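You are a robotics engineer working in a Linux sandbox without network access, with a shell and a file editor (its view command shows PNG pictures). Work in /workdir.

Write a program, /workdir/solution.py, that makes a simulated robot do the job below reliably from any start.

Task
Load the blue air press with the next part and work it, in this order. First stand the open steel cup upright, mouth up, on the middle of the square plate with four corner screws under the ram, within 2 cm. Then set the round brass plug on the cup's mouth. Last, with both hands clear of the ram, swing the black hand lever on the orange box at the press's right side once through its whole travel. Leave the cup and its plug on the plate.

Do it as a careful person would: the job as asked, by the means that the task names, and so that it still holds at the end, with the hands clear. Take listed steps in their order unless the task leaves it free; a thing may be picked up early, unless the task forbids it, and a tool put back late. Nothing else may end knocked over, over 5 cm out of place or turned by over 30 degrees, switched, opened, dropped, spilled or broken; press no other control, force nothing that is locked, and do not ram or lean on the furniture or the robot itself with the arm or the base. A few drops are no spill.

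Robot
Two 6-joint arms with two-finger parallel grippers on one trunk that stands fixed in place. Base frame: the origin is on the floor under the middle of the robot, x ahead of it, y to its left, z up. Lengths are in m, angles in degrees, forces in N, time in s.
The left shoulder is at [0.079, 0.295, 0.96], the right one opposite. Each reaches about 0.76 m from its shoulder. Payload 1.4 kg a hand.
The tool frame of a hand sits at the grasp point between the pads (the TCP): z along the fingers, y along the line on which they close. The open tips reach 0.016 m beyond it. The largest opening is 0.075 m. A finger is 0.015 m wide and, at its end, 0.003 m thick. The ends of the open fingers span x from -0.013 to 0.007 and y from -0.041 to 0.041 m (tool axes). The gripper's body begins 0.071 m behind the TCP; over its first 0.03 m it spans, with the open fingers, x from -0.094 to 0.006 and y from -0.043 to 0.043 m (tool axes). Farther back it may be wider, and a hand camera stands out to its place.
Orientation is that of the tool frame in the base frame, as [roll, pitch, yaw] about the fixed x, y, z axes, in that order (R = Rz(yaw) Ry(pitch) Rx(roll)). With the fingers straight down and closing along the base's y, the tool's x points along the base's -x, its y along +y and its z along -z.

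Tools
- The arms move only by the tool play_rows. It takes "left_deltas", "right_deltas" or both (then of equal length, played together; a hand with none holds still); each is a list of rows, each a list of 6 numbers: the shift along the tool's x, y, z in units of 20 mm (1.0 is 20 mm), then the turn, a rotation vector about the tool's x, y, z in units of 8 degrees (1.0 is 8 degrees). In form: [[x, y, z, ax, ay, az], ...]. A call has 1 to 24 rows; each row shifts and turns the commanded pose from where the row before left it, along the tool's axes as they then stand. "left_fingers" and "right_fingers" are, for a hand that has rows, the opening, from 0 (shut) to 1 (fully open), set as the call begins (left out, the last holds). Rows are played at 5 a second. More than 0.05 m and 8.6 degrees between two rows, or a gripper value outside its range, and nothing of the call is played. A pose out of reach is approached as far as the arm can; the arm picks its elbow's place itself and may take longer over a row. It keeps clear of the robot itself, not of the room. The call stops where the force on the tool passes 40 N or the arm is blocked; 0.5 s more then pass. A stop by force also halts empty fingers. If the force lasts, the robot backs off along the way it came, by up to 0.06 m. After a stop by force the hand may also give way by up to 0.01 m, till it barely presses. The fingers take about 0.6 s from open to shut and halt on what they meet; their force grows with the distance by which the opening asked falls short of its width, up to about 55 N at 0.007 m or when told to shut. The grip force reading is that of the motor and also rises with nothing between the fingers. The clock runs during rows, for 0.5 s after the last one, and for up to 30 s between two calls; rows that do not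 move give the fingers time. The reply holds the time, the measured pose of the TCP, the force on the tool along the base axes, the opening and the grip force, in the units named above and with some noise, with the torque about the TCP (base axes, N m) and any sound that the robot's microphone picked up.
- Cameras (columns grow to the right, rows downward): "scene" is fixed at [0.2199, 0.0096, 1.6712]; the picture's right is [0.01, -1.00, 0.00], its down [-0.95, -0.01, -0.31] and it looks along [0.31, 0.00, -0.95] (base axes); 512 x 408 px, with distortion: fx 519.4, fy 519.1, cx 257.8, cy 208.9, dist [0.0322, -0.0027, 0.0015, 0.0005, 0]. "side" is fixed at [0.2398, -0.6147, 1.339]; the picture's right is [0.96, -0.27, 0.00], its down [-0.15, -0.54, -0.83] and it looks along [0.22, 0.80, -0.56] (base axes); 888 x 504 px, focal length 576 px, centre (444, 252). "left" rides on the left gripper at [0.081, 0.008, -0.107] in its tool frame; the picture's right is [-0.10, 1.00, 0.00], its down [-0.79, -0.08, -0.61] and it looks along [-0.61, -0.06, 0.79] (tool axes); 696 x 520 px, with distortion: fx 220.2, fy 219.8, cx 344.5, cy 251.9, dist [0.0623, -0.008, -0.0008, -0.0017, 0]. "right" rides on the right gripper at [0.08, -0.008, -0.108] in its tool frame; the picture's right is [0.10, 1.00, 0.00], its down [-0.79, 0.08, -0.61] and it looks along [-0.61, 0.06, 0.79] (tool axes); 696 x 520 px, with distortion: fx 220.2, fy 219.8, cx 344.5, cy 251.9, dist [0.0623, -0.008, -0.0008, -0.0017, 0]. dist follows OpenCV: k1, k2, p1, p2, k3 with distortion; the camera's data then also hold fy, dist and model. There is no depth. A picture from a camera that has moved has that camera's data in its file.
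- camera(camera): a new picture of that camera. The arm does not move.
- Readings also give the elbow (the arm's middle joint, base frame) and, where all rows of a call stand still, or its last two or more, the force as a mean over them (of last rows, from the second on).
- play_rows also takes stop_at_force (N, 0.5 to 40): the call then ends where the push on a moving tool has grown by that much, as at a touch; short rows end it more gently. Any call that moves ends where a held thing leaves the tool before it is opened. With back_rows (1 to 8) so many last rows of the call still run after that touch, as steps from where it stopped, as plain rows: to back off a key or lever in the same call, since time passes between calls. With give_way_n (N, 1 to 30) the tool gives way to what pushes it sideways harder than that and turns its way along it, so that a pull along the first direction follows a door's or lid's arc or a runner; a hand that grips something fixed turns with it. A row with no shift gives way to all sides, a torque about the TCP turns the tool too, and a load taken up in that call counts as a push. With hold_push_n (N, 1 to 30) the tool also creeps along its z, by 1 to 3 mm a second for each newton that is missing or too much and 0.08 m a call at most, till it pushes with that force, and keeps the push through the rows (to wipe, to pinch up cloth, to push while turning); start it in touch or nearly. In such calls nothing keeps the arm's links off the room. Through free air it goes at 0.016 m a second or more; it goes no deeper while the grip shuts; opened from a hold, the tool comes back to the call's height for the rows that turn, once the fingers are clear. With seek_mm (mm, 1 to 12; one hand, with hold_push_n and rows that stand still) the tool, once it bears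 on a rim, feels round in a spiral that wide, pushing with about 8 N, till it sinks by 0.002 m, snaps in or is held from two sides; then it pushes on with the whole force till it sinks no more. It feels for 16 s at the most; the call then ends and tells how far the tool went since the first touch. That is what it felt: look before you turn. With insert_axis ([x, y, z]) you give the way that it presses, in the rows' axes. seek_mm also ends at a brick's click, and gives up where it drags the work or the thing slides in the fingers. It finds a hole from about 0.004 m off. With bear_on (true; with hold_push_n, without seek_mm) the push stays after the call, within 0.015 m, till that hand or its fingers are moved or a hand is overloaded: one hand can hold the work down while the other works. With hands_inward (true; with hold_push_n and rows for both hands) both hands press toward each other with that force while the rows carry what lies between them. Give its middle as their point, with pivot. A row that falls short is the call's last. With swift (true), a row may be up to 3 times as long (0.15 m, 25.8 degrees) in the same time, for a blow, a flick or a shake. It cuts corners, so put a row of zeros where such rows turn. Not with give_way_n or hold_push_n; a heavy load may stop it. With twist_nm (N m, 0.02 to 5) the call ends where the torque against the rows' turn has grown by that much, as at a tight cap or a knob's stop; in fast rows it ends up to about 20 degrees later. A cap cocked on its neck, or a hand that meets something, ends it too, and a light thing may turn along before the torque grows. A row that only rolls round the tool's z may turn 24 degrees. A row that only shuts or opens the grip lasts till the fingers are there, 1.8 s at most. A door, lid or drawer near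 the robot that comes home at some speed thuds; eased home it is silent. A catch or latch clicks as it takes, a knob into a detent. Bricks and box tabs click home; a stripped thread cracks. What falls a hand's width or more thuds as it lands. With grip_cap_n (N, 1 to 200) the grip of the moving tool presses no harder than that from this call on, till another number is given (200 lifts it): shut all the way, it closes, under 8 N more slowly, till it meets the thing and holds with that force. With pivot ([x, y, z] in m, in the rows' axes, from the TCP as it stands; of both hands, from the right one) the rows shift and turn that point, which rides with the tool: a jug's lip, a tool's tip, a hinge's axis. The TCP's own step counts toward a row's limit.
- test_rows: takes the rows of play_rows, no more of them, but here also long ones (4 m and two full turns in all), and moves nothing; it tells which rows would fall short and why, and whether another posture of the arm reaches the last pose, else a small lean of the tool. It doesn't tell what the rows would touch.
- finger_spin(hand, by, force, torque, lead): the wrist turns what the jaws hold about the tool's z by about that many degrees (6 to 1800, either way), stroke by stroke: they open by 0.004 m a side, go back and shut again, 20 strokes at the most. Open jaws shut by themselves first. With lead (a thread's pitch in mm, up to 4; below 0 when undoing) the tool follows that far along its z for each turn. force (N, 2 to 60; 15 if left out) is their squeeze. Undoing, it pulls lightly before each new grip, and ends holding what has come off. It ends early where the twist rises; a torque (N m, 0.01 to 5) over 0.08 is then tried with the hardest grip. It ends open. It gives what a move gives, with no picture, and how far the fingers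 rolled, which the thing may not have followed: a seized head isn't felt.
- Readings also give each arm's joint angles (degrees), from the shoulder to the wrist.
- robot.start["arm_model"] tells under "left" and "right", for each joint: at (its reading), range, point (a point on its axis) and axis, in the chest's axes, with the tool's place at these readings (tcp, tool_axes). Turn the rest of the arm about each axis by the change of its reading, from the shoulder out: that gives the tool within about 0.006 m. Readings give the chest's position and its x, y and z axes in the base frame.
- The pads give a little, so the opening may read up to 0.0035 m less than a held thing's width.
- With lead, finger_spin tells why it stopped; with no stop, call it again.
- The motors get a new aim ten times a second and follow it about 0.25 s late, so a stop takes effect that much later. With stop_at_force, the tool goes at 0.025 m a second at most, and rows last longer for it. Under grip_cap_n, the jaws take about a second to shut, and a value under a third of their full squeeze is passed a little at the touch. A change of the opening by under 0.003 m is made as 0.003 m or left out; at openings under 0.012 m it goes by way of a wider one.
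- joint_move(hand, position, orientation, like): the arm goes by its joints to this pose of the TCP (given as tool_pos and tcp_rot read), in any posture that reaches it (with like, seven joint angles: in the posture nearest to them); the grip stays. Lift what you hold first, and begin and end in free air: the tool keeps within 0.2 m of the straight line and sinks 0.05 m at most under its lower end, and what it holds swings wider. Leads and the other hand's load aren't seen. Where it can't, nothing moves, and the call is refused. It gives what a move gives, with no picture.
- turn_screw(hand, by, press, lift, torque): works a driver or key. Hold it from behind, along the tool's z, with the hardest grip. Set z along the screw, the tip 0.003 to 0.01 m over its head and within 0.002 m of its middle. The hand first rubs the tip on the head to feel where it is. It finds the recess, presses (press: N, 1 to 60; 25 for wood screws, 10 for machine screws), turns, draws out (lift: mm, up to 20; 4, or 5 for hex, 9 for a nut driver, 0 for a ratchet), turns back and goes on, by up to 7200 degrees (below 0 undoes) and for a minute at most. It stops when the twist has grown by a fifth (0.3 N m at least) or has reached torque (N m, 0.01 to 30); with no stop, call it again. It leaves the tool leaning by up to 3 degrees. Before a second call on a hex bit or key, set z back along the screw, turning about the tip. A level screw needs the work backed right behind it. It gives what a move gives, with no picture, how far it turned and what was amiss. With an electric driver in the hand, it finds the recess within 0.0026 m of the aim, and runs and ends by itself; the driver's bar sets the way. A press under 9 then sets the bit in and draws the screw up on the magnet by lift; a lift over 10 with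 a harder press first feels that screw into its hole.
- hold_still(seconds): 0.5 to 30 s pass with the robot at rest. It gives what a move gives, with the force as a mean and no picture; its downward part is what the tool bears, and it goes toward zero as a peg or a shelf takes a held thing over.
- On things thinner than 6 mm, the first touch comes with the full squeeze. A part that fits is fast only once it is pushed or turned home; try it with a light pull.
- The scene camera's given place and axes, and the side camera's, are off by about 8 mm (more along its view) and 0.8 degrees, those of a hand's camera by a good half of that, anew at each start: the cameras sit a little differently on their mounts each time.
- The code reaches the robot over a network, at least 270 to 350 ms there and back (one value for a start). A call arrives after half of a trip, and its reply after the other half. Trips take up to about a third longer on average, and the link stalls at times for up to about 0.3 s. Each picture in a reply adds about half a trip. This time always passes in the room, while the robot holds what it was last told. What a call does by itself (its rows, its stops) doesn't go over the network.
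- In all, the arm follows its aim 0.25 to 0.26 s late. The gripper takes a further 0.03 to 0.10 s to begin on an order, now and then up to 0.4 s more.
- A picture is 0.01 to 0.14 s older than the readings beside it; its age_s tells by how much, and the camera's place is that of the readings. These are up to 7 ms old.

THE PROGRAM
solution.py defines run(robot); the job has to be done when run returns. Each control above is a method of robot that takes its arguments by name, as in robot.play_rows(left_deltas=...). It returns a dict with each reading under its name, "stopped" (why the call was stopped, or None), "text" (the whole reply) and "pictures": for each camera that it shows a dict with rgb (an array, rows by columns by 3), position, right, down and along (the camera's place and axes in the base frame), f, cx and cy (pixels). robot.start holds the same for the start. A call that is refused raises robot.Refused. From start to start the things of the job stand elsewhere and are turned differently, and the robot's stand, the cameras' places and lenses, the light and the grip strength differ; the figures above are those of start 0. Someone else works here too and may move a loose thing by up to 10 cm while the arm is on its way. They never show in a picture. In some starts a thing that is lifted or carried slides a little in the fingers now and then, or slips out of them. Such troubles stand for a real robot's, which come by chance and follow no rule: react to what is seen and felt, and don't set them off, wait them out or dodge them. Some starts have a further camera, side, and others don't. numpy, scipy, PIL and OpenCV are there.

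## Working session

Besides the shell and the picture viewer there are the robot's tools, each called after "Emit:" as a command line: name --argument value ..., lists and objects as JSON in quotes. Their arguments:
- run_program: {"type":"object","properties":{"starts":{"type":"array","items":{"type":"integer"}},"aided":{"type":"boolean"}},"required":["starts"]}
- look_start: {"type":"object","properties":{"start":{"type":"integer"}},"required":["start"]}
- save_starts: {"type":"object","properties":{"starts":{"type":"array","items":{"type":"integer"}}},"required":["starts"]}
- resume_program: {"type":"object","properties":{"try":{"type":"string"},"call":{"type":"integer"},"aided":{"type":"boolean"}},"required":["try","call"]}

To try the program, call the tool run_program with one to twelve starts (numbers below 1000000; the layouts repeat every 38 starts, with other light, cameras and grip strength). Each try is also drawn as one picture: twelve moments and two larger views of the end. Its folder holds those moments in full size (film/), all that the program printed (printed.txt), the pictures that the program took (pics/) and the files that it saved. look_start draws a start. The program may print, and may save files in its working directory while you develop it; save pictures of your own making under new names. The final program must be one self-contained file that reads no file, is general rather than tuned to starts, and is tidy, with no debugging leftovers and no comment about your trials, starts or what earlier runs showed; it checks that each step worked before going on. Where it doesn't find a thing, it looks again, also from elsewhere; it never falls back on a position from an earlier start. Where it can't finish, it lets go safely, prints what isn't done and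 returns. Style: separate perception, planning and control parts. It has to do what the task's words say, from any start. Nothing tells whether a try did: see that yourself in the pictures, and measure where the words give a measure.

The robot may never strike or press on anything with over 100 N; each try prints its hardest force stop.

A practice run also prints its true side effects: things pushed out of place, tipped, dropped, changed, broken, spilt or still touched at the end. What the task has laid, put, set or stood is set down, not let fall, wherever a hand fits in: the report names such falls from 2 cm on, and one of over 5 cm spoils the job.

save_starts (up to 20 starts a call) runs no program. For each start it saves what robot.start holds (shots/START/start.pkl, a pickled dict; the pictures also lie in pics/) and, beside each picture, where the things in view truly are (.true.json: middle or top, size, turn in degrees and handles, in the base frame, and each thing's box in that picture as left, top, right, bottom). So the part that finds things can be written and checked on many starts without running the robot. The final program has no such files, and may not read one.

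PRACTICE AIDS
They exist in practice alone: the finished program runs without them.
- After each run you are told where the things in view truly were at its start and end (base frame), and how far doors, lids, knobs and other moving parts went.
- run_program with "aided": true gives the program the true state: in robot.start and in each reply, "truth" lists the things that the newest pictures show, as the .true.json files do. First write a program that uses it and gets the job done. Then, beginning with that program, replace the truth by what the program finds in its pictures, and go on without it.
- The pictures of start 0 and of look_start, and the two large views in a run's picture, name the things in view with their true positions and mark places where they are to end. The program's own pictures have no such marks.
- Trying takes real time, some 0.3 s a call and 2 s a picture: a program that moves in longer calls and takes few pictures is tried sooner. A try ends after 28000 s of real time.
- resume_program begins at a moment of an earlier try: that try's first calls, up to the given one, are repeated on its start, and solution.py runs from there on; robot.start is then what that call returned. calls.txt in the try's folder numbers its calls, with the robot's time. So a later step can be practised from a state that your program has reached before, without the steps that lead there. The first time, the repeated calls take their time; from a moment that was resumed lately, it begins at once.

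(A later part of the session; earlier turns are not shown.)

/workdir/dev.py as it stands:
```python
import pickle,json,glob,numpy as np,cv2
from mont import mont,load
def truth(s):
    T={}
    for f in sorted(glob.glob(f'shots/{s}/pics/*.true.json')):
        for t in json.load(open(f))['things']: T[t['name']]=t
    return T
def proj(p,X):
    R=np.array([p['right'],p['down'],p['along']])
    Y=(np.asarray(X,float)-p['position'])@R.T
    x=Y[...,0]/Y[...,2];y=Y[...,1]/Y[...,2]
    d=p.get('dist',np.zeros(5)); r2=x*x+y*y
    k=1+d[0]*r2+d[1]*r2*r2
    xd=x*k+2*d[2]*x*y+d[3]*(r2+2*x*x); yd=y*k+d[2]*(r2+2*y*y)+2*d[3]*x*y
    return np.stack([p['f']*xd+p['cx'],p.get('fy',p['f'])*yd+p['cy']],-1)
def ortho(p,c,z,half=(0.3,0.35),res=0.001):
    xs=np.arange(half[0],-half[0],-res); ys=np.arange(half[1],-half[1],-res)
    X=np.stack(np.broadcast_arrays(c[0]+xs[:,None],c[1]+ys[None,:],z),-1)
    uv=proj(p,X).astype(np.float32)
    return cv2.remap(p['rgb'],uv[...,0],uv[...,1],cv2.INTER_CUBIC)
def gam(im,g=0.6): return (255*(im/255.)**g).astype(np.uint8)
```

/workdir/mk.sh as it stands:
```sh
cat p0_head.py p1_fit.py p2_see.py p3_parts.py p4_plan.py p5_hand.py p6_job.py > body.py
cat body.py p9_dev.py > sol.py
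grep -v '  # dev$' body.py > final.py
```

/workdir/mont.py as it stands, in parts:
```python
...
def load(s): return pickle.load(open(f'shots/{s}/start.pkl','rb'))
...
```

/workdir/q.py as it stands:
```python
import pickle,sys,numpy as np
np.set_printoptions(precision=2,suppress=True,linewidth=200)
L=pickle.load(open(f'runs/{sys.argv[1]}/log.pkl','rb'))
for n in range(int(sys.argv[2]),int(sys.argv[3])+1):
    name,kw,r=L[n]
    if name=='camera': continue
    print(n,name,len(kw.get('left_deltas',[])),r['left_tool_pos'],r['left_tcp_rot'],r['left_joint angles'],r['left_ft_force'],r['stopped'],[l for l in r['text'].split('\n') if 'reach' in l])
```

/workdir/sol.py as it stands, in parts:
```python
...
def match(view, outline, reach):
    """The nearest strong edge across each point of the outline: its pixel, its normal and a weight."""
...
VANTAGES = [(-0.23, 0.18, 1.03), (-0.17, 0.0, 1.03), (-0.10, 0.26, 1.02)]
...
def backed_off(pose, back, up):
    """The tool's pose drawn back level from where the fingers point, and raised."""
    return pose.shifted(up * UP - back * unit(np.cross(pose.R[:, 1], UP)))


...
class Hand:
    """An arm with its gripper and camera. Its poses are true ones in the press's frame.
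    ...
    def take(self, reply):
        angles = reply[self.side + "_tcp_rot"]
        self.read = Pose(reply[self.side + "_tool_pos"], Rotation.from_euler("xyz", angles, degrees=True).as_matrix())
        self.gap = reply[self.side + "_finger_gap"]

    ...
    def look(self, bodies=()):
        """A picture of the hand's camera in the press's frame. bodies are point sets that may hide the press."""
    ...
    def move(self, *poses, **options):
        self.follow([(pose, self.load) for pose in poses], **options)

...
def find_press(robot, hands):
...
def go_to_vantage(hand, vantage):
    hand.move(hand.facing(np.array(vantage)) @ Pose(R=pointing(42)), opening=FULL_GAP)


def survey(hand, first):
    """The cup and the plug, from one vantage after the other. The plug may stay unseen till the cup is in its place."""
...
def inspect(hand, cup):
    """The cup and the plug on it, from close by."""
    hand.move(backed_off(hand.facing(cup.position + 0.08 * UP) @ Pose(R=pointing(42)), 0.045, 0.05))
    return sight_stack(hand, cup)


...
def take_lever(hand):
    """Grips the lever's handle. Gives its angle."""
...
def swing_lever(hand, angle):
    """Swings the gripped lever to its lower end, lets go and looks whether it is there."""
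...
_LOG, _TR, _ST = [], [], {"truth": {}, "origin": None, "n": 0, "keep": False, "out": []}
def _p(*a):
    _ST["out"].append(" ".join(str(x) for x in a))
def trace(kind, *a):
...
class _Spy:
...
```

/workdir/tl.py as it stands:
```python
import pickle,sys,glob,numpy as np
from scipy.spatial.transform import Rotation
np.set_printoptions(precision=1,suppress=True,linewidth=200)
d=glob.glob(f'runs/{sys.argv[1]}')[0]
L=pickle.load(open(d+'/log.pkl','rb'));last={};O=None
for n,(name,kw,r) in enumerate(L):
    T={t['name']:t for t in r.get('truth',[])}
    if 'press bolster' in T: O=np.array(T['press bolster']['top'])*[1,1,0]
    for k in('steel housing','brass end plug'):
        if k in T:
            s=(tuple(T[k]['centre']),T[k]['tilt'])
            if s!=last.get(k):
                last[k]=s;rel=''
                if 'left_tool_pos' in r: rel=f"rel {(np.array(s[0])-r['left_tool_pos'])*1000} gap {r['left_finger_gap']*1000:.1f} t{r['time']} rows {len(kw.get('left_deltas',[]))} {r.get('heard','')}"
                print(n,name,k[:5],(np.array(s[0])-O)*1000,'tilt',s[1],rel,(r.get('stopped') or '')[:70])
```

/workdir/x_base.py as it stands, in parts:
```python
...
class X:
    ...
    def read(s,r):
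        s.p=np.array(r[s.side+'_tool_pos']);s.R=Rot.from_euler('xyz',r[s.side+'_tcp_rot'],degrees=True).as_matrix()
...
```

```bash
cd /workdir; grep -h "RES\|SETBACK" runs/017_start*/trace.txt | cut -c1-150; python3 -c "
from dv import *
for k,t in truth(0).items(): print(t)
" | cut -c1-420
```

```text
42 RES A off (0, 0) before [ 0.  0. 42.] tilt 2 cup [-4.  2.]
43 RES   down [-2.  1. 41.] tilt 2 cup [-4.  2.]
45 RES   RELEASED [ 0.  1. 39.] tilt 11 cup [-4.  2.]
75 RES B10 off (0, 0) before [ 0. -1. 46.] tilt 1 cup [-4.  2.]
77 RES   pressed [-1.  0. 40.] tilt 1 cup [-4.  2.]
78 RES   down [-1.  0. 40.] tilt 3 cup [-5.  2.]
80 RES   RELEASED [ 1. -1. 38.] tilt 10 cup [-5.  2.]
114 RES B20 off (0, 0) before [ 3. -1. 49.] tilt 2 cup [-5.  2.]
120 SETBACK the left arm was stopped in row 23 (left hand): the arm was blocked
143 RES S10 off (0, 0) before [-1.  0. 50.] tilt 1 cup [-4.  2.]
144 RES   lowered [ 0.  0. 40.] tilt 1 cup [-4.  2.]
145 RES   down [ 1.  0. 40.] tilt 5 cup [-4.  2.]
147 RES   RELEASED [ 0.  1. 39.] tilt 8 cup [-4.  1.]
197 RES A off (2, 0) before [-3.  2. 47.] tilt 5 cup [-19.   8.]
198 RES   down [-4.  2. 43.] tilt 4 cup [-19.   8.]
200 RES   RELEASED [ 0.  0. 38.] tilt 10 cup [-19.   8.]
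223 SETBACK the left arm was stopped in row 6 (left hand): the force on the tool passed its limit at 40 N (the readings are from after the stop)
254 RES B10 off (2, 0) before [ 1. -1. 50.] tilt 0 cup [-19.   8.]
256 RES   pressed [ 1. -1. 41.] tilt 1 cup [-19.   8.]
257 RES   down [ 1. -1. 41.] tilt 1 cup [-19.   8.]
259 RES   RELEASED [-1.  0. 39.] tilt 11 cup [-19.   8.]
281 RES B20 off (2, 0) before [ 1.  0. 44.] tilt 1 cup [-20.   8.]
287 SETBACK the left arm was stopped in row 17 (left hand): the arm was blocked
333 RES S10 off (2, 0) before [ 1. -2. 49.] tilt 1 cup [-5.  2.]
334 RES   lowered [ 0.  0. 40.] tilt 2 cup [-5.  2.]
335 RES   down [ 0.  0. 40.] tilt 2 cup [-4.  2.]
337 RES   RELEASED [ 0.  0. 40.] tilt 2 cup [-4.  2.]
373 SETBACK the left arm was stopped in row 1 (left hand): the force on the tool passed its limit at 40 N (the readings are from after the stop)
395 RES A off (0, 2) before [ 0.  0. 48.] tilt 2 cup [-4.  1.]
396 RES   down [ 2. -1. 42.] tilt 1 cup [-4.  1.]
398 RES   RELEASED [ 0.  0. 39.] tilt 11 cup [-4.  1.]
18 SETBACK the left arm was stopped in row 4 (left hand): the held thing left the tool
59 RES A off (0, 0) before [-1. -1. 52.] tilt 3 cup [-4. -2.]
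60 RES   down [ 4. -4. 41.] tilt 4 cup [-4. -2.]
62 RES   RELEASED [ 2. -2. 40.] tilt 11 cup [-4. -2.]
74 SETBACK the left arm could not reach its aim
88 SETBACK the left arm could not reach its aim
103 SETBACK the left arm could not reach its aim
122 SETBACK the plug was not where it had been
135 SETBACK the left arm could not reach its aim
153 SETBACK the plug was not where it had been
167 SETBACK the left arm could not reach its aim
181 SETBACK the left arm could not reach its aim
197 SETBACK the plug was not where it had been
216 SETBACK the plug was not where it had been
7 SETBACK the cup was not where it had been
54 RES A off (0, 0) before [ 2. -1. 47.] tilt 1 cup [-1.  0.]
55 RES   down [ 1.  0. 40.] tilt 1 cup [-1.  0.]
57 RES   RELEASED [ 0.  0. 39.] tilt 6 cup [-1.  0.]
80 RES B10 off (0, 0) before [ 0.  0. 44.] tilt 2 cup [-1.  0.]
81 RES   pressed [ 0.  0. 40.] tilt 0 cup [-1.  0.]
82 RES   down [ 0.  0. 40.] tilt 0 cup [-1.  0.]
84 RES   RELEASED [ 0.  0. 40.] tilt 0 cup [-1.  0.]
112 RES B20 off (0, 0) before [ 2. -2. 48.] tilt 1 cup [-1.  0.]
118 SETBACK the left arm was stopped in row 14 (left hand): the arm was blocked (hand on something outside)
138 RES S10 off (0, 0) before [ 1. -1. 53.] tilt 1 cup [-1.  0.]
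139 RES   lowered [ 0.  0. 40.] tilt 1 cup [-1.  0.]
140 RES   down [ 0.  0. 39.] tilt 2 cup [ 0. -1.]
142 RES   RELEASED [ 0.  0. 39.] tilt 2 cup [ 0. -1.]
171 RES A off (2, 0) before [ 1. -2. 47.] tilt 2 cup [0. 0.]
172 RES   down [ 0.  0. 40.] tilt 2 cup [0. 0.]
174 RES   RELEASED [ 1. -1. 38.] tilt 9 cup [0. 0.]
193 RES B10 off (2, 0) before [ 0. -2. 50.] tilt 2 cup [ 0. -1.]
195 RES   pressed [ 0.  1. 40.] tilt 2 cup [ 0. -1.]
196 RES   down [-1.  1. 40.] tilt 4 cup [ 0. -1.]
198 RES   RELEASED [ 0.  0. 38.] tilt 9 cup [ 0. -1.]
214 SETBACK the fingers did not close on the plug
242 RES B20 off (2, 0) before [ 1. -1. 45.] tilt 1 cup [-1.  1.]
248 SETBACK the left arm was stopped in row 17 (left hand): the arm was blocked
271 RES S10 off (2, 0) before [ 1. -1. 47.] tilt 1 cup [-1.  1.]
272 RES   lowered [ 4. -3. 41.] tilt 0 cup [-1.  1.]
273 RES   down [ 5. -3. 40.] tilt 9 cup [-1.  1.]
275 RES   RELEASED [ 3. -2. 40.] tilt 17 cup [-1.  2.]
311 RES A off (0, 2) before [-1.  0. 45.] tilt 2 cup [-1.  2.]
312 RES   down [-1.  0. 41.] tilt 1 cup [-1.  2.]
314 RES   RELEASED [ 0.  0. 38.] tilt 7 cup [-1.  2.]
331 SETBACK the fingers did not close on the plug
{'name': 'steel housing', 'centre': [0.476, 0.138, 0.81], 'size': [0.07, 0.07, 0.06], 'yaw': 150.0, 'tilt': 0, 'foot_top_z': [0.78, 0.84], 'box': [435, 224, 478, 278]}
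{'name': 'press bolster', 'top': [0.61, 0.055, 0.795], 'size': [0.12, 0.12], 'yaw': -90.0}
{'name': 'brass end plug', 'centre': [0.63, 0.239, 0.791], 'size': [0.062, 0.062, 0.022], 'yaw': -90.0, 'tilt': 0, 'foot_top_z': [0.78, 0.802], 'box': [503, 205, 537, 230]}
{'name': 'press lever', 'centre': [0.529, -0.22, 0.723], 'handles': [[0.491, -0.22, 0.741]], 'moves': 'turns', 'axis': [0.0, -1.0, 0.0], 'pivot': [0.6, -0.22, 0.69], 'now': -25.0, 'shut_open': [-25.0, 25.0], 'box': [528, 440, 637, 472]}
```

```bash
cd /workdir; sed -n 270,282p runs/017_start7/calls.txt | cut -c1-160; grep -n "^27[3-7] " runs/017_start7/trace.txt | cut -c1-170; sh mk.sh; cat > x_res.py <<'EOF'

def run(robot):
    first = _pk.load(open("/workdir/runs/017_start7/log.pkl", "rb"))[0][2]
    now = robot.start
    spy = _Spy(robot); spy.start = first
    try:
        left, right = Hand(spy, "left"), Hand(spy, "right")
        for h in (left, right):
            h.take(now); h.aim = h.read.R
        find_press(spy, (left, right))
        cup, plug = survey(left, 0)
        cup, plug = inspect(left, cup)
        left.move(backed_off(left.pose, 0.05, 0.03)); go_to_vantage(left, VANTAGES[0])
        swing_lever(right, take_lever(right))
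        left.look(); inspect(left, cup)
    except Exception:
        _p(_tb.format_exc())
    print("\n".join(_ST["out"]))
EOF
cat sol.py x_res.py > solution.py
```

```text
270 604.9 s play_rows
271 605.2 s camera
272 609.6 s play_rows
273 626.8 s play_rows
274 628.8 s play_rows
275 632.3 s play_rows
276 636.3 s play_rows
277 636.6 s camera
278 643.2 s play_rows
279 643.5 s camera
280 646.6 s play_rows
281 648.0 s play_rows
282 648.3 s camera
510:273 t626.8 l at [ -0.3   2.8 869.4] tilt 43.3 F [ 1.  -0.3  5.7] gap 61.2 54.8 
512:273 RES   down [ 5. -3. 40.] tilt 9 cup [-1.  1.]
513:274 t628.8 l at [ -2.5   0.8 869.2] tilt 43.0 F [ 2.5 -2.   4.9] gap 74.9 0.1 
514:275 t632.3 l at [-62.1  33.4 912.3] tilt 33.6 F [ 4.4 -2.4 -0.6] gap 74.9 0.0 
515:275 RES   RELEASED [ 3. -2. 40.] tilt 17 cup [-1.  2.]
516:276 t636.3 l at [-209.7  171.  1065.3] tilt 42.0 F [ 0.9 -1.1 -2.2] gap 74.9 0.2 
517:277    look l at [-210.1  167.5 1071.2] shift [-7.1 -9.2  4.2] twist [ 3.2 -0.7 -4. ] sh 0.77
518:277        cup [  1.2   0.2 794.3] lean 0.3 sh 0.68 err [ 2.1 -1.7  1.2] true tilt 0
519:277        plug [  5.4  -2.  855.5] lean 4.5 sh 0.56 err [ 2.6 -1.6  1.4] true tilt 17
520:277 hue [0.53, 0.58, 0.6]
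```

Emit:
resume_program --try "017_start7" --call 276 --aided true

```text
start 7: the program ran to its end; ended at 699 s after 24 calls; force stops 0; side effects: none; picture: runs/018_start7/film.png
truly, at the start (base frame, m): steel housing middle [0.439, 0.2, 0.81], turned 51.0 degrees; press bolster top [0.56, 0.055, 0.795], turned -90.0 degrees; brass end plug middle [0.562, 0.197, 0.791], turned -90.0 degrees; press lever middle [0.479, -0.22, 0.723], turned to -25.0 degrees (shut -25.0, open 25.0)
truly, at the end (base frame, m): steel housing middle [0.559, 0.057, 0.825], turned 48.0 degrees; press bolster top [0.56, 0.055, 0.795], turned -90.0 degrees; brass end plug middle [0.562, 0.056, 0.865], turned -93.0 degrees; press lever middle [0.479, -0.22, 0.657], turned to 25.0 degrees (shut -25.0, open 25.0); press ram middle [0.56, 0.055, 1.047], slid to 0.3591 (shut 0.0, open 0.42)
truly, parts that move: press lever turns from -25 (shut) to 25 (open) degrees: -25 at the start, -25 to 25 on the way, 25 at the end; press ram slides from 0 (shut) to 420 (open) mm: 359.1 at the start, 359.1 to 359.1 on the way, 359.1 at the end
-75.4  41.4 948.6] tilt 42.6 F [ 5.3 -2.6  0.3] gap 74.9 0.1 
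9 t661.8 l at [-232.2  180.6 1033.4] tilt 42.7 F [ 2.4 -2.   2.2] gap 74.9 0.1 
10 t665.1 r at [-178.4 -275.1  892.3] tilt 30.6 F [ 1.2 -0.4  2. ] gap 74.9 0.1 
11    look r at [-186.5 -285.4  894.8] shift [ -8.  -10.4   3.2] twist [ 3.  -1.1 -6.6] sh 0.72
11        lever [  -9.4 -275.4  690.3] lean 65.3 sh 0.84 
11 lever -24.899903073668984
12 t671.8 r at [-142.8 -277.5  809.7] tilt 29.5 F [-4.1 -1.1  1.1] gap 54.9 0.0 
13    look r at [-143.  -277.4  809.5] shift [ -8.4 -10.4   3.7] twist [ 2.6 -1.2 -6.9] sh 0.60
13        lever [  -9.2 -275.2  690.7] lean 65.4 sh 0.75 
13 lever -25.066483583326367
14 t675.3 r at [-128.8 -274.1  778.1] tilt 29.7 F [-4.3 -1.2  1.7] gap 54.9 0.1 
15 t677.1 r at [-117.8 -273.5  740.8] tilt 29.7 F [-3.8 -0.2  2.7] gap 54.9 0.0 
16 t679.4 r at [-115.7 -275.8  741.4] tilt 30.1 F [-1.8 -0.4  1.7] gap 25.5 54.8 
17 TRUE LEVER 25.0
17 SOUND None click
17 t684.7 r at [-116.2 -276.   648.4] tilt 29.6 F [ 0.6  0.5 -0.5] gap 25.5 55.3 stopped in row 17 (right hand): the force on the tool changed by as much as was asked; the commanded pose now lies on the row's line, as far along as the tool got
17 lever 21.110998322660272
18 t686.8 r at [-115.6 -275.8  648.8] tilt 29.9 F [1.2 0.6 0.5] gap 54.6 0.0 
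19 t688.8 r at [-156.7 -276.6  694.4] tilt 29.8 F [ 2.4 -0.1 -3.9] gap 54.6 0.0 
20 t691.4 r at [-142.5 -274.4  807.8] tilt 29.1 F [-0.3 -0.1 -3.1] gap 54.6 0.1 
21    look r at [-142.6 -273.   806.7] shift [-8.5 -8.8  3.2] twist [ 2.6 -1.1 -6.7] sh 0.58
21        lever [ -11.1 -273.6  692.4] lean 115.1 sh 0.60 
21 lever 23.865188743926442
22    look l at [-233.6  179.6 1036.4] shift [-6.6 -8.7  4.1] twist [ 3.3 -1.1 -3.7] sh 0.78
23 t698.3 l at [-41.2  25.2 929.6] tilt 41.8 F [-5.7  2.9 -0.7] gap 74.9 0.1 
24    look l at [-40.2  26.3 926.2] shift [-5.9 -7.4  0.9] twist [ 3.1 -1.3 -3.6] sh 0.67
24        plug [ -2.8   4.1 851.5] lean 8.4 sh 0.37 err [-3.7  1.9 -2.6] true tilt 0
24 hue [-0.05, -0.04, 0.0]
Traceback (most recent call last):
  File "solution.py", line 1306, in run
    left.look(); inspect(left, cup)
                 ~~~~~~~^^^^^^^^^^^
  File "solution.py", line 1113, in inspect
    return sight_stack(hand, cup)
  File "solution.py", line 989, in sight_stack
    plug = seen(fit_plug_on(view, cup)[0], PLUG)
  File "solution.py", line 977, in seen
    raise Setback(f"the {solid.name} was not where it had been")
<run_path>.Setback: the plug was not where it had been
```

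```bash
cd /workdir; head -24 runs/018_start7/printed.txt | cut -c1-170; for r in 016_start1 016_start2 016_start3 016_start15 016_start21; do echo $r; python3 tl.py $r | tail -5 | cut -c1-120; done
```

```text
1 t640.3 l at [ 281.3  332.2 1006.4] tilt 21.4 F [ 1.5 -0.7  1.5] gap 74.9 0.0 
2 t641.8 r at [ 280.3 -330.2 1000.5] tilt 19.6 F [2.1 0.5 1.7] gap 74.9 0.1 
3 press [555.9  44.1   0. ] 0.7380338082568989
4 t646.2 l at [-233.7  179.8 1027.8] tilt 40.6 F [2.4 0.3 2.9] gap 74.9 0.1 
5    look l at [-239.6  172.  1032.4] shift [-6.3 -8.   4.7] twist [ 3.2 -1.  -3.7] sh 0.82
5        cup [  2.   -0.4 794.2] lean 0.2 sh 0.71 err [ 2.9 -2.4  1.1] true tilt 0
5        plug [  5.   -1.9 856.1] lean 5.3 sh 0.64 err [ 2.  -1.6  2.1] true tilt 17
5 hue [0.48, 0.55, 0.56]
6 t654.9 l at [-36.8  21.7 928.5] tilt 42.5 F [-6.9  3.2 -1.4] gap 74.9 0.1 
7    look l at [-36.   22.1 924.2] shift [-5.5 -7.6  0.3] twist [ 3.1 -1.2 -3.5] sh 0.70
7        plug [  5.4  -2.3 853.1] lean 16.7 sh 0.62 err [ 0.7 -0.7 -1.4] true tilt 17
7 hue [0.5, 0.54, 0.57]
7        cup [ -0.8   1.4 794.7] lean 0.2 sh 0.79 err [ 0.1 -0.6  1.6] true tilt 0
8 t658.2 l at [-75.4  41.4 948.6] tilt 42.6 F [ 5.3 -2.6  0.3] gap 74.9 0.1 
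9 t661.8 l at [-232.2  180.6 1033.4] tilt 42.7 F [ 2.4 -2.   2.2] gap 74.9 0.1 
10 t665.1 r at [-178.4 -275.1  892.3] tilt 30.6 F [ 1.2 -0.4  2. ] gap 74.9 0.1 
11    look r at [-186.5 -285.4  894.8] shift [ -8.  -10.4   3.2] twist [ 3.  -1.1 -6.6] sh 0.72
11        lever [  -9.4 -275.4  690.3] lean 65.3 sh 0.84 
11 lever -24.899903073668984
12 t671.8 r at [-142.8 -277.5  809.7] tilt 29.5 F [-4.1 -1.1  1.1] gap 54.9 0.0 
13    look r at [-143.  -277.4  809.5] shift [ -8.4 -10.4   3.7] twist [ 2.6 -1.2 -6.9] sh 0.60
13        lever [  -9.2 -275.2  690.7] lean 65.4 sh 0.75 
13 lever -25.066483583326367
14 t675.3 r at [-128.8 -274.1  778.1] tilt 29.7 F [-4.3 -1.2  1.7] gap 54.9 0.1 
016_start1
71 play_rows brass [ -6.  -5. 876.] tilt 0 rel [-4.2 -2.5 -2.7] gap 61.2 t154.9 rows 6  
73 play_rows brass [ -5.  -6. 866.] tilt 1 rel [-3.1 -3.  -1.1] gap 61.2 t160.7 rows 17  
74 camera brass [ -6.  -6. 866.] tilt 1  
75 play_rows brass [ -6.  -5. 865.] tilt 4 rel [-4.6 -1.8  0.5] gap 75.0 t164.0 rows 5  
100 play_rows brass [ -6.  -5. 858.] tilt 0 rel [ 211.2 -187.5 -168. ] gap 75.0 t234.6 rows 0 snap 
016_start2
39 play_rows brass [  1.   4. 872.] tilt 2 rel [  0.6   8.6 -16.8] gap 60.8 t94.9 rows 3  
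41 play_rows brass [  3.   3. 866.] tilt 1 rel [  1.7   9.1 -15.6] gap 60.8 t99.8 rows 14  
46 play_rows brass [  3.   3. 866.] tilt 2 rel [  1.7   7.8 -15.9] gap 60.8 t106.7 rows 3  
49 play_rows brass [  1.   6. 865.] tilt 2 rel [  2.2   8.2 -15.8] gap 60.8 t110.9 rows 3  
68 play_rows brass [  1.   6. 858.] tilt 0 rel [ 236.1 -162.5 -171.9] gap 74.8 t159.8 rows 0 snap 
016_start3
81 play_rows steel [ -1.   2. 825.] tilt 0 rel [ -8.5   5.1 -14.9] gap 67.6 t179.1 rows 15  
81 play_rows brass [ -1.   2. 865.] tilt 2 rel [-8.5  5.1 25.1] gap 67.6 t179.1 rows 15  
83 play_rows steel [ -2.  -6. 825.] tilt 0 rel [ -7.7   4.1 -12.9] gap 67.6 t186.5 rows 9  
83 play_rows brass [ -2.  -6. 865.] tilt 3 rel [-7.7  4.1 27.1] gap 67.6 t186.5 rows 9  
104 play_rows brass [ -2.  -6. 858.] tilt 0 rel [ 225.1 -180.7 -172.6] gap 74.9 t241.2 rows 0 snap 
016_start15
132 play_rows brass [ -4.   1. 865.] tilt 2 rel [ -2.2   0.2 -10.7] gap 60.5 t298.9 rows 3  
134 play_rows brass [ -4.   1. 865.] tilt 1 rel [ -2.6   0.4 -10.8] gap 60.5 t301.7 rows 3  
136 play_rows brass [ -4.   1. 865.] tilt 2 rel [ -4.6   2.1 -11.4] gap 74.9 t305.0 rows 5  
153 play_rows steel [ -3.   1. 825.] tilt 0 rel [ 219.6 -179.  -209.3] gap 74.9 t353.2 rows 0 snap 
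153 play_rows brass [ -3.   1. 858.] tilt 0 rel [ 219.6 -179.  -176.3] gap 74.9 t353.2 rows 0 snap 
016_start21
188 play_rows brass [ -6.   2. 866.] tilt 2 rel [  1.1  -3.5 -10.3] gap 60.5 t387.2 rows 3  
189 play_rows brass [ -7.   3. 866.] tilt 2 rel [  0.8  -3.1 -10.4] gap 60.5 t388.6 rows 3  
190 play_rows brass [ -7.   4. 865.] tilt 1 rel [  1.   -3.7 -10.2] gap 60.5 t390.0 rows 3  
212 play_rows steel [ -7.   4. 825.] tilt 0 rel [ 224.  -178.6 -207.7] gap 75.0 t446.7 rows 0 snap 
212 play_rows brass [ -7.   4. 858.] tilt 0 rel [ 224.  -178.6 -174.7] gap 75.0 t446.7 rows 0 snap 
```

View /workdir/runs/018_start7/film.png

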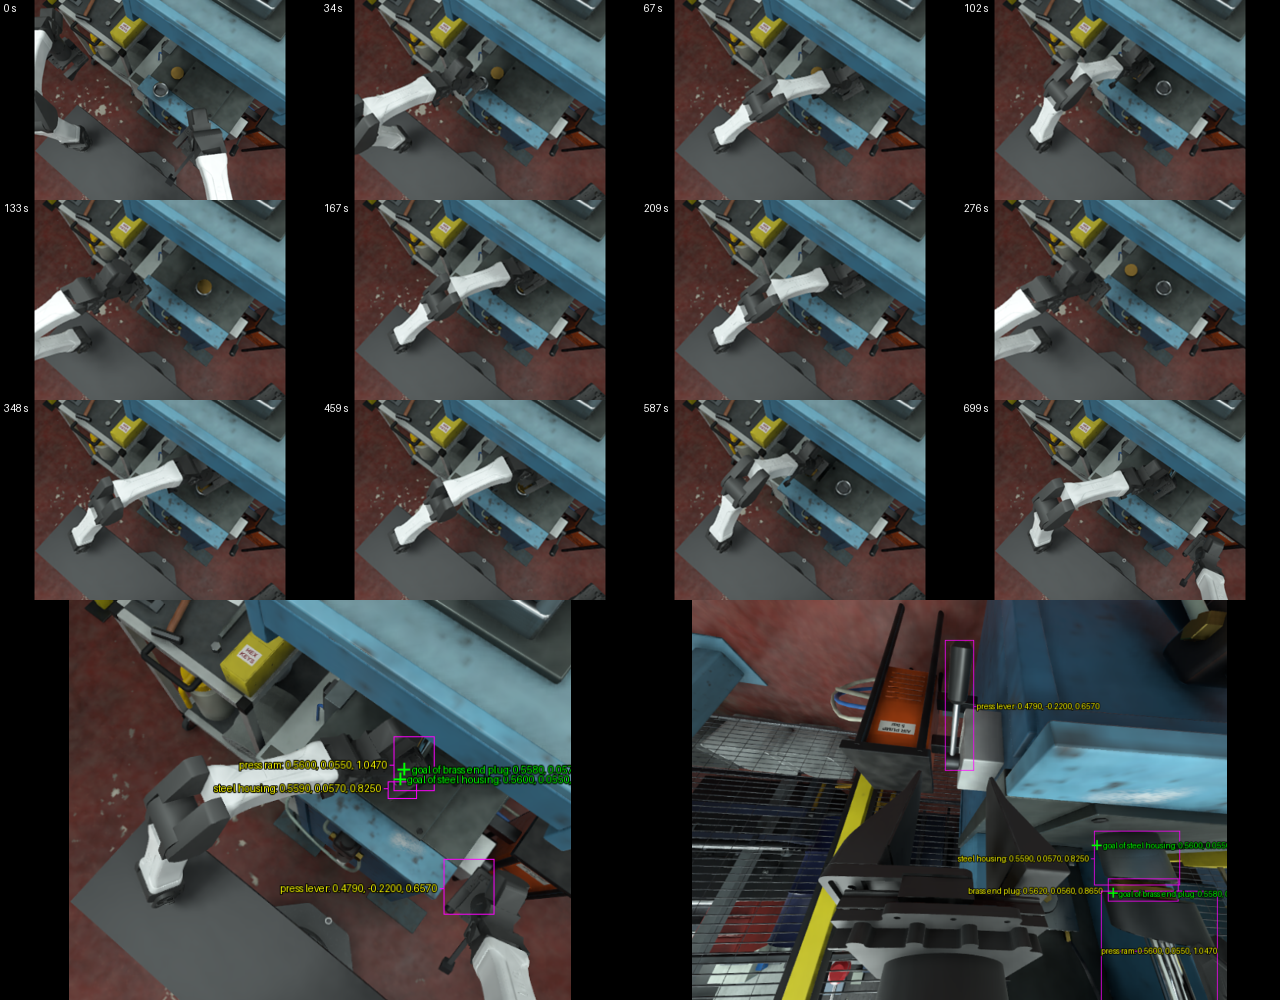

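```bash
cd /workdir; cat > x_res.py <<'EOF'

def run(robot):
    first = _pk.load(open("/workdir/runs/TRY/log.pkl", "rb"))[0][2]
    now = robot.start
    spy = _Spy(robot); spy.start = first
    try:
        left, right = Hand(spy, "left"), Hand(spy, "right")
        for h in (left, right):
            h.take(now); h.aim = h.read.R
        find_press(spy, (left, right))
        cup, plug = survey(left, 0)
        cup, plug = inspect(left, cup)
        left.move(backed_off(left.pose, 0.05, 0.03)); go_to_vantage(left, VANTAGES[0])
        swing_lever(right, take_lever(right))
        left.look()
    except Exception:
        _p(_tb.format_exc())
    print("\n".join(l[:150] for l in _ST["out"] if " plug " in l or " cup " in l or "SOUND" in l or "Trace" in l))
EOF
sed 's/TRY/017_start15/' x_res.py | cat sol.py - > solution.py; for r in 010 011 012 013 014; do echo $r; python3 tl.py ${r}_start0 2>/dev/null | tail -3 | cut -c1-120; done
```

```text
010
011
012
013
55 play_rows brass [ -3.   3. 866.] tilt 3 rel [ -1.3   8.6 -25.5] gap 61.1 t113.5 rows 10  
57 play_rows brass [  2.   1. 864.] tilt 11 rel [  3.6   6.6 -27.5] gap 74.7 t116.3 rows 5  
79 play_rows brass [  2.   1. 858.] tilt 0 rel [ 200.4 -141.5 -157.5] gap 74.7 t156.3 rows 0 snap 
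014
43 play_rows brass [ -6.   4. 865.] tilt 1 rel [  0.7  10.2 -25.3] gap 61.1 t101.6 rows 18  
45 play_rows brass [ -6.   4. 865.] tilt 2 rel [  0.    9.7 -14.5] gap 75.1 t104.5 rows 5  
63 play_rows brass [ -6.   4. 858.] tilt 0 rel [ 228.6 -168.6 -156. ] gap 75.1 t152.6 rows 0 snap stopped in row 3 (righ
```

Emit:
resume_program --try "017_start15" --call 63 --aided true

```text
start 15: the program ran to its end; ended at 212 s after 22 calls; force stops 0; side effects: none; picture: runs/019_start15/film.png
truly, at the start (base frame, m): steel housing middle [0.55, 0.204, 0.81], turned 13.0 degrees; press bolster top [0.66, 0.005, 0.795], turned -90.0 degrees; brass end plug middle [0.68, 0.178, 0.791], turned -90.0 degrees; press lever middle [0.579, -0.27, 0.723], turned to -25.0 degrees (shut -25.0, open 25.0)
truly, at the end (base frame, m): steel housing middle [0.656, 0.003, 0.825], turned -17.0 degrees; press bolster top [0.66, 0.005, 0.795], turned -90.0 degrees; brass end plug middle [0.656, 0.003, 0.858], turned -103.0 degrees; press lever middle [0.579, -0.27, 0.657], turned to 25.0 degrees (shut -25.0, open 25.0); press ram middle [0.66, 0.005, 1.04], slid to 0.3665 (shut 0.0, open 0.42)
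truly, parts that move: press lever turns from -25 (shut) to 25 (open) degrees: -25 at the start, -25 to 25 on the way, 25 at the end; press ram slides from 0 (shut) to 420 (open) mm: 0 at the start, 0 to 366.5 on the way, 366.5 at the end
5        cup [ -1.8  -3.9 794.6] lean 0.1 sh 0.72 err [ 2.1 -1.9  1.5] true tilt 0
5        plug [ -0.2  -5.6 855.1] lean 6.4 sh 0.57 err [ 0.7 -2.2  1. ] true tilt 11
7        plug [  1.6  -7.1 852.5] lean 12.1 sh 0.62 err [ 1.9 -1.4 -1.8] true tilt 11
7        cup [ -3.6  -2.7 794.7] lean 0.2 sh 0.72 err [ 0.3 -0.6  1.6] true tilt 0
17 SOUND None click
18 SOUND None snap
```

```bash
cd /workdir; cat > q2.py <<'EOF'
import re,glob,pickle,numpy as np,sys
np.set_printoptions(precision=1,suppress=True,linewidth=200)
def vec(s): return np.array([float(x) for x in s.split()])
for d in sorted(sum([glob.glob(f'runs/{p}*') for p in sys.argv[1:]],[])):
    L=pickle.load(open(d+'/log.pkl','rb'));rows={}
    for l in open(d+'/trace.txt'):
        m=re.match(r'(\d+)\s+look l at \[(.*?)\]',l)
        if m: rows.setdefault(int(m[1]),{})['at']=vec(m[2])
        m=re.match(r'(\d+)\s+(plug|cup) \[(.*?)\] lean (\S+) sh (\S+) err \[(.*?)\] true tilt (\S+)',l)
        if m: rows.setdefault(int(m[1]),{}).setdefault(m[2],(vec(m[3]),float(m[4]),float(m[5]),vec(m[6]),float(m[7])))
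    for n,r in rows.items():
        if 'plug' in r and 'cup' in r and r['plug'][0][2]>840 and abs(r['plug'][3]).max()<8 and 915<r['at'][2]<960:
            T={t['name']:t for t in L[n][2]['truth']}
            rel=(np.array(T['brass end plug']['centre'])-T['steel housing']['centre'])*1000
            est=rel+r['plug'][3]-r['cup'][3]
            print(d[5:],n,'at',r['at'],'true',rel,r['plug'][4],'est',est,r['plug'][1],'|%.1f|'%np.hypot(*est[:2]),'sh',r['plug'][2])
EOF
python3 q2.py 016 017
```

```text
016_start1 88 at [-53.6  11.2 924.1] true [ 0.  0. 40.] 4.0 est [ 1.4 -0.4 36.6] 4.6 |1.5| sh 0.58
016_start15 141 at [-39.9  17.8 939.9] true [ 0.  0. 40.] 2.0 est [ 1.3 -0.6 36.4] 2.2 |1.4| sh 0.79
016_start2 56 at [-28.7  36.1 937.5] true [ 0.  0. 40.] 2.0 est [ 1.9 -1.2 35.8] 2.7 |2.2| sh 0.74
016_start21 77 at [-33.9  24.2 922.5] true [ 0.  0. 39.] 8.0 est [ 0.3 -0.8 36.4] 7.7 |0.9| sh 0.77
016_start21 121 at [-13.3  11.2 958.9] true [ 1.  0. 39.] 3.0 est [ 0.9 -0.5 36.2] 2.8 |1.0| sh 0.72
016_start21 200 at [-51.3  19.5 923.5] true [ 1.  0. 40.] 1.0 est [ 1.4 -0.9 36.5] 2.7 |1.7| sh 0.7
016_start3 92 at [-39.1  18.4 926.3] true [ 0.  0. 40.] 3.0 est [ 0.6 -0.5 36.4] 2.0 |0.8| sh 0.67
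017_start0 49 at [-45.2  24.6 923.9] true [ 0.  1. 39.] 11.0 est [ 1.2 -1.  35.7] 10.7 |1.6| sh 0.72
017_start0 51 at [-44.4  11.8 950.3] true [ 0.  1. 39.] 11.0 est [ 0.1 -0.5 36.5] 10.7 |0.5| sh 0.66
017_start0 53 at [ -5.1   5.6 922. ] true [ 0.  1. 39.] 11.0 est [ 0.3 -0.1 36.1] 10.9 |0.3| sh 0.64
017_start0 84 at [-46.6  23.1 925. ] true [ 1. -1. 38.] 10.0 est [ 1.4 -0.8 35.4] 9.5 |1.6| sh 0.75
017_start0 229 at [-55.3  28.  936.4] true [ 0. -1. 38.] 9.0 est [ 1.2 -0.6 34.9] 10.2 |1.3| sh 0.62
017_start0 263 at [-56.1  29.7 933.8] true [-1.  0. 39.] 11.0 est [ 2.6 -1.7 34.4] 12.8 |3.1| sh 0.56
017_start0 266 at [-48.5  15.7 954.4] true [-1.  0. 39.] 11.0 est [ 2.3 -1.  34.5] 11.7 |2.5| sh 0.55
017_start0 341 at [-42.8  25.1 927.2] true [ 0.  0. 40.] 2.0 est [ 1.8 -0.8 36.3] 2.2 |2.0| sh 0.69
017_start15 66 at [-44.2  19.4 929.3] true [ 2. -2. 40.] 11.0 est [ 3.9 -3.2 36.1] 11.7 |5.0| sh 0.7
017_start15 70 at [-28.6  15.8 957.2] true [ 2. -2. 40.] 11.0 est [ 4.3 -3.8 37.3] 10.0 |5.7| sh 0.49
017_start15 80 at [-42.5  18.4 928.9] true [ 2. -2. 40.] 11.0 est [ 3.7 -2.9 36.3] 11.9 |4.7| sh 0.68
017_start15 83 at [-28.5  17.5 950.3] true [ 2. -2. 40.] 11.0 est [ 4.7 -4.3 37.3] 10.2 |6.4| sh 0.45
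017_start15 94 at [-41.6  19.6 929.5] true [ 2. -2. 40.] 11.0 est [ 3.8 -2.9 36.4] 12.0 |4.8| sh 0.7
017_start15 98 at [-27.4  18.2 959.1] true [ 2. -2. 40.] 11.0 est [ 4.3 -4.  37.1] 10.0 |5.9| sh 0.45
017_start15 109 at [-42.5  16.7 931.8] true [ 2. -2. 40.] 11.0 est [ 4.  -2.9 36.3] 12.1 |4.9| sh 0.69
017_start15 113 at [-28.5  16.9 955.8] true [ 2. -2. 40.] 11.0 est [ 4.2 -3.8 37.3] 10.0 |5.7| sh 0.47
017_start15 128 at [-41.3  17.4 936.7] true [ 2. -2. 40.] 11.0 est [ 3.9 -3.1 36. ] 11.9 |5.0| sh 0.74
017_start15 131 at [-28.9  16.3 950.6] true [ 2. -2. 40.] 11.0 est [ 5.2 -5.1 36.9] 10.5 |7.3| sh 0.46
017_start15 141 at [-44.1  16.8 931.4] true [ 2. -2. 40.] 11.0 est [ 3.5 -2.8 36.7] 11.8 |4.5| sh 0.7
017_start15 144 at [-34.1   9.5 947.1] true [ 2. -2. 40.] 11.0 est [ 4.9 -3.7 37.4] 10.2 |6.1| sh 0.44
017_start15 159 at [-40.8  18.1 930.8] true [ 2. -2. 40.] 11.0 est [ 4.1 -3.  35.9] 11.9 |5.1| sh 0.69
017_start15 162 at [-29.3  17.1 946.2] true [ 2. -2. 40.] 11.0 est [ 4.9 -4.6 37.1] 10.4 |6.7| sh 0.46
017_start15 173 at [-41.8  19.5 929.2] true [ 2. -2. 40.] 11.0 est [ 4.  -2.9 36.2] 12.0 |4.9| sh 0.69
017_start15 176 at [-29.   16.3 947.3] true [ 2. -2. 40.] 11.0 est [ 5.1 -5.  37. ] 10.5 |7.1| sh 0.45
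017_start15 187 at [-44.2  15.5 931.4] true [ 2. -2. 40.] 11.0 est [ 3.6 -2.9 36.3] 11.8 |4.6| sh 0.69
017_start15 190 at [-28.   15.9 951.8] true [ 2. -2. 40.] 11.0 est [ 5.  -4.2 37.2] 10.1 |6.5| sh 0.46
017_start15 203 at [-44.1  16.4 933. ] true [ 2. -2. 40.] 12.0 est [ 3.6 -2.7 36.6] 12.5 |4.5| sh 0.69
017_start15 206 at [-34.9   9.5 951.8] true [ 2. -2. 40.] 12.0 est [ 1.2 -1.4 35.7] 4.9 |1.8| sh 0.39
017_start7 61 at [-38.9  20.9 918.3] true [ 0.  0. 39.] 6.0 est [ 2.9 -1.9 34.5] 5.3 |3.5| sh 0.55
017_start7 88 at [-34.9  21.6 917.8] true [ 0.  0. 40.] 0.0 est [ 3.2 -1.8 35.6] 2.8 |3.7| sh 0.65
017_start7 90 at [-22.7  12.1 959.2] true [ 0.  0. 40.] 0.0 est [ 1.5 -0.9 35.6] 1.0 |1.7| sh 0.7
017_start7 150 at [-26.   12.8 951.4] true [ 0.  0. 39.] 2.0 est [ 1.1 -0.6 35.4] 1.8 |1.3| sh 0.68
017_start7 206 at [-25.9  11.1 957.6] true [ 0.  0. 38.] 9.0 est [ 1.2 -0.8 34.6] 8.7 |1.4| sh 0.65
017_start7 224 at [-26.2  10.  957.2] true [ 0.  0. 38.] 9.0 est [ 1.8 -1.  34.4] 8.5 |2.1| sh 0.68
017_start7 282 at [-25.9  12.1 949.5] true [ 3. -2. 40.] 17.0 est [ 4.9 -2.7 36.4] 16.8 |5.6| sh 0.75
017_start7 322 at [-24.2  10.9 953.4] true [ 0.  0. 38.] 7.0 est [ 1.8 -0.9 32.3] 0.9 |2.0| sh 0.67
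```

```bash
cd /workdir; python3 q.py 017_start15 48 62; grep -E "^(4[89]|5[0-9]|6[0-2]) " runs/017_start15/trace.txt | cut -c1-140; python3 q.py 017_start7 262 275;  grep -E "^(26[2-9]|27[0-3]) " runs/017_start7/trace.txt | cut -c1-140
```

```text
49 play_rows 5 [0.6828, 0.1803, 0.8013] [-176.7, 48.5, 173.9] [10.7, 60.6, 0.0, 65.6, 5.2, 90.1, 3.0] [-5.9, -0.1, 1.1] None []
50 play_rows 13 [0.6797, 0.1814, 0.8191] [-176.8, 47.2, 173.7] [10.6, 58.8, 0.0, 64.0, 9.9, 90.0, 3.0] [-6.0, 1.8, -6.2] None []
52 play_rows 17 [0.6666, 0.0041, 0.9228] [-176.1, 51.7, 157.9] [25.6, 68.7, 0.0, 23.6, 35.8, 88.9, 2.1] [1.4, -0.5, -4.2] None []
54 play_rows 5 [0.6569, 0.0083, 0.8919] [-177.3, 48.7, 157.4] [25.8, 65.8, 0.0, 34.6, 30.8, 89.7, 2.1] [-4.4, 2.5, -6.3] None []
55 play_rows 3 [0.6568, 0.0053, 0.9016] [-177.3, 49.2, 157.2] [26.1, 66.1, 0.0, 32.1, 32.6, 89.8, 2.1] [-5.0, 3.1, -5.7] None []
57 play_rows 3 [0.6558, 0.0025, 0.9018] [-177.3, 49.3, 157.0] [26.3, 66.1, 0.0, 32.1, 32.5, 89.9, 2.2] [-3.0, 2.0, -3.9] None []
58 play_rows 3 [0.6566, 0.0025, 0.8991] [-177.3, 49.3, 157.1] [26.3, 66.4, 0.0, 32.1, 32.2, 89.8, 2.2] [-2.9, 1.2, -3.4] None []
60 play_rows 19 [0.6603, 0.0011, 0.8861] [-176.8, 50.2, 157.9] [26.3, 66.3, 0.0, 35.7, 27.6, 90.0, 2.7] [5.5, -1.8, 2.5] None []
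61 play_rows 5 [0.66, 0.0013, 0.8852] [-176.8, 49.8, 157.9] [26.3, 66.9, 0.0, 34.6, 28.7, 90.0, 2.7] [-4.9, 3.8, -0.2] None []
62 play_rows 13 [0.6171, 0.0235, 0.9513] [-176.9, 49.3, 157.8] [26.2, 48.0, 0.0, 54.8, 27.9, 89.9, 2.6] [6.8, -3.9, 0.2] None []
48    look l at [ 17.3 174.3 805.1] shift [-20.8   1.6   4.8] twist [ 2.2 -1.9 -2.4] sh 0.80
48        plug [ 20.5 174.  779.6] lean 0.7 sh 0.78 err [ 0.3  1.  -0.4] true tilt 0
48 hue [0.17, 0.23, 0.37]
49 t119.2 l at [ 17.7 174.5 806.1] tilt 50.0 F [-4.8  0.4  1.4] gap 60.5 57.3 
50 t122.7 l at [ 14.5 175.6 823.9] tilt 48.7 F [-6.   1.8 -6.2] gap 60.5 55.7 
51    look l at [ 10.7 175.3 822.6] shift [-25.6   1.3   3.3] twist [ 2.2 -1.3 -2. ] sh 0.69
51       held plug [ 12.9 174.8 790.9] lean 0.7 sh 0.64 err [-3.3  0.8  0.9] true tilt 0
52 t127.8 l at [ -0.4  -2.2 926.1] tilt 52.0 F [ 2.6 -1.6 -3.9] gap 60.2 54.5 
53    look l at [  2.7  -0.2 924.2] shift [-23.2   3.3   1.7] twist [ 1.6 -1.9 -2.3] sh 0.61
53       held plug [  8.   -3.8 889.3] lean 11.5 sh 0.65 err [0.1 1.3 0.1] true tilt 11
53        cup [ -3.8  -1.4 795. ] lean 0.2 sh 0.71 err [0.2 0.7 1.9] true tilt 0
54 t130.9 l at [ -7.8   3.9 893.6] tilt 49.8 F [-3.5  2.3 -5.9] gap 60.2 54.9 
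55 t132.3 l at [ -7.8   0.9 903.3] tilt 50.3 F [-9.   4.7 -6.5] gap 60.2 55.5 
56    look l at [ -7.2   2.2 902.4] shift [-23.1   5.    1.4] twist [ 1.5 -2.  -2.2] sh 0.62
56       held plug [ -4.2   0.7 867.5] lean 3.8 sh 0.68 err [ 0.2  1.  -0.5] true tilt 3
56        cup [ -4.1  -1.4 794.6] lean 0.3 sh 0.70 err [-0.1  0.8  1.5] true tilt 0
57 t135.0 l at [ -8.6  -0.3 903.2] tilt 50.5 F [-3.3  1.9 -3.8] gap 60.2 54.8 
58 t136.4 l at [ -7.8  -0.3 900.5] tilt 50.5 F [-3.   1.6 -4. ] gap 60.2 54.9 
59    look l at [ -7.5  -0.5 900.5] shift [-23.4   5.    1.5] twist [ 1.4 -2.  -2.2] sh 0.59
59       held plug [ -4.4  -2.  865.5] lean 3.9 sh 0.70 err [-0.1  1.3 -0.5] true tilt 3
59        cup [ -4.7  -0.9 794.6] lean 0.4 sh 0.65 err [-0.6  1.3  1.5] true tilt 0
59 RES A off (0, 0) before [-1. -1. 52.] tilt 3 cup [-4. -2.]
60 t142.2 l at [ -4.5  -1.6 887.6] tilt 51.4 F [ 6.5 -3.   2.5] gap 60.2 55.4 
60 RES   down [ 4. -4. 41.] tilt 4 cup [-4. -2.]
61 t144.2 l at [ -4.8  -1.4 886.7] tilt 51.0 F [-5.4  2.7  0.2] gap 74.9 0.0 
62 t147.7 l at [-48.   20.  952.8] tilt 50.5 F [ 8.1 -3.9  0.6] gap 74.9 0.0 
62 RES   RELEASED [ 2. -2. 40.] tilt 11 cup [-4. -2.]
263 play_rows 5 [0.5549, 0.2305, 0.7972] [-176.6, 34.4, 176.1] [7.3, 40.3, 0.0, 97.5, 7.6, 88.5, 2.8] [3.6, -0.2, 0.5] None []
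264 play_rows 11 [0.5516, 0.2304, 0.8261] [-176.7, 33.2, 175.9] [7.3, 37.1, 0.0, 95.0, 14.6, 88.5, 2.7] [0.6, 0.7, -7.0] None []
266 play_rows 16 [0.5682, 0.0539, 0.9087] [-176.2, 36.1, 159.7] [25.3, 44.9, 0.0, 63.1, 35.8, 89.1, 4.0] [-6.7, 2.8, -6.3] None []
268 play_rows 5 [0.5601, 0.0549, 0.8899] [-176.5, 34.0, 159.1] [25.5, 45.5, 0.0, 65.5, 34.9, 89.1, 3.8] [1.1, -0.1, -3.3] None []
270 play_rows 4 [0.5594, 0.0531, 0.8809] [-176.5, 34.0, 158.9] [25.8, 45.9, 0.0, 66.9, 33.1, 89.1, 3.9] [0.5, 0.0, -2.1] None []
272 play_rows 14 [0.5622, 0.051, 0.8733] [-176.5, 34.4, 158.9] [25.8, 46.8, 0.0, 67.2, 31.5, 89.2, 3.9] [-4.5, 1.9, 1.2] None []
273 play_rows 8 [0.562, 0.0526, 0.8712] [-175.0, 43.1, 160.0] [25.6, 40.0, 0.0, 83.8, 12.9, 88.8, 4.0] [4.8, -1.4, 5.7] None []
274 play_rows 5 [0.5598, 0.0506, 0.871] [-175.3, 42.9, 159.0] [25.8, 40.0, 0.0, 83.7, 13.3, 88.6, 3.5] [3.5, -2.1, 5.0] None []
275 play_rows 13 [0.5004, 0.0834, 0.9141] [-176.7, 33.5, 158.3] [25.5, 28.9, 0.0, 86.9, 30.5, 88.7, 3.1] [4.0, -2.1, 0.3] None []
262    look l at [ -7.7 176.7 798.3] shift [-6.3 -9.7  1.3] twist [ 2.8 -0.5 -4.2] sh 0.74
262        plug [ -4.6 176.  779.3] lean 0.7 sh 0.67 err [ 1.3  1.  -0.7] true tilt 0
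262 hue [0.36, 0.41, 0.48]
263 t591.1 l at [ -7.9 176.8 798.5] tilt 34.5 F [ 3.2 -0.5  0.6] gap 61.2 55.4 
264 t594.1 l at [-11.2 176.7 827.4] tilt 33.3 F [ 0.6  0.7 -7. ] gap 61.2 54.8 
265    look l at [-11.7 177.4 825.7] shift [-7.1 -9.3 -0.3] twist [ 2.7 -0.2 -4.3] sh 0.69
265       held plug [ -9.2 176.8 806.6] lean 0.8 sh 0.75 err [ 1.   0.7 -0.4] true tilt 1
266 t599.0 l at [  5.2   0.7 908.4] tilt 35.2 F [-9.4  4.4 -6.3] gap 61.2 55.2 
267    look l at [  6.3   3.3 906.8] shift [-6.4 -6.5 -1.8] twist [ 2.6 -1.  -4.1] sh 0.65
267       held plug [  9.    1.7 888.3] lean 2.3 sh 0.66 err [-0.4  1.9 -0.7] true tilt 1
267        cup [ -0.5   1.6 794.3] lean 0.5 sh 0.65 err [0.4 0.9 1.2] true tilt 0
268 t602.1 l at [ -2.2   4.4 888.1] tilt 33.9 F [ 2.9 -1.1 -1.9] gap 61.2 55.4 
269    look l at [ -2.    4.8 888.1] shift [-6.5 -6.1 -1.7] twist [ 2.4 -1.1 -4. ] sh 0.64
269       held plug [ -0.1   3.3 869.4] lean 0.4 sh 0.66 err [-1.1  1.4 -0.6] true tilt 1
269        cup [ -0.6   0.9 794.1] lean 0.8 sh 0.73 err [0.2 0.3 1. ] true tilt 0
270 t604.9 l at [ -3.    3.  879.2] tilt 34.0 F [ 1.7 -0.6 -1.9] gap 61.2 54.8 
271    look l at [ -2.7   3.1 879.2] shift [-6.4 -5.9 -1.8] twist [ 2.4 -1.2 -4.1] sh 0.63
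271       held plug [ -1.2   2.  860.7] lean 0.3 sh 0.60 err [-1.3  2.  -0.3] true tilt 1
271        cup [ -0.6   1.4 794.2] lean 0.8 sh 0.73 err [0.1 0.8 1.1] true tilt 0
271 RES S10 off (2, 0) before [ 1. -1. 47.] tilt 1 cup [-1.  1.]
272 t609.6 l at [ -0.1   1.2 871.5] tilt 34.5 F [-3.4  2.2  1. ] gap 61.2 54.8 
272 RES   lowered [ 4. -3. 41.] tilt 0 cup [-1.  1.]
273 t626.8 l at [ -0.3   2.8 869.4] tilt 43.3 F [ 1.  -0.3  5.7] gap 61.2 54.8 
273 RES   down [ 5. -3. 40.] tilt 9 cup [-1.  1.]
```

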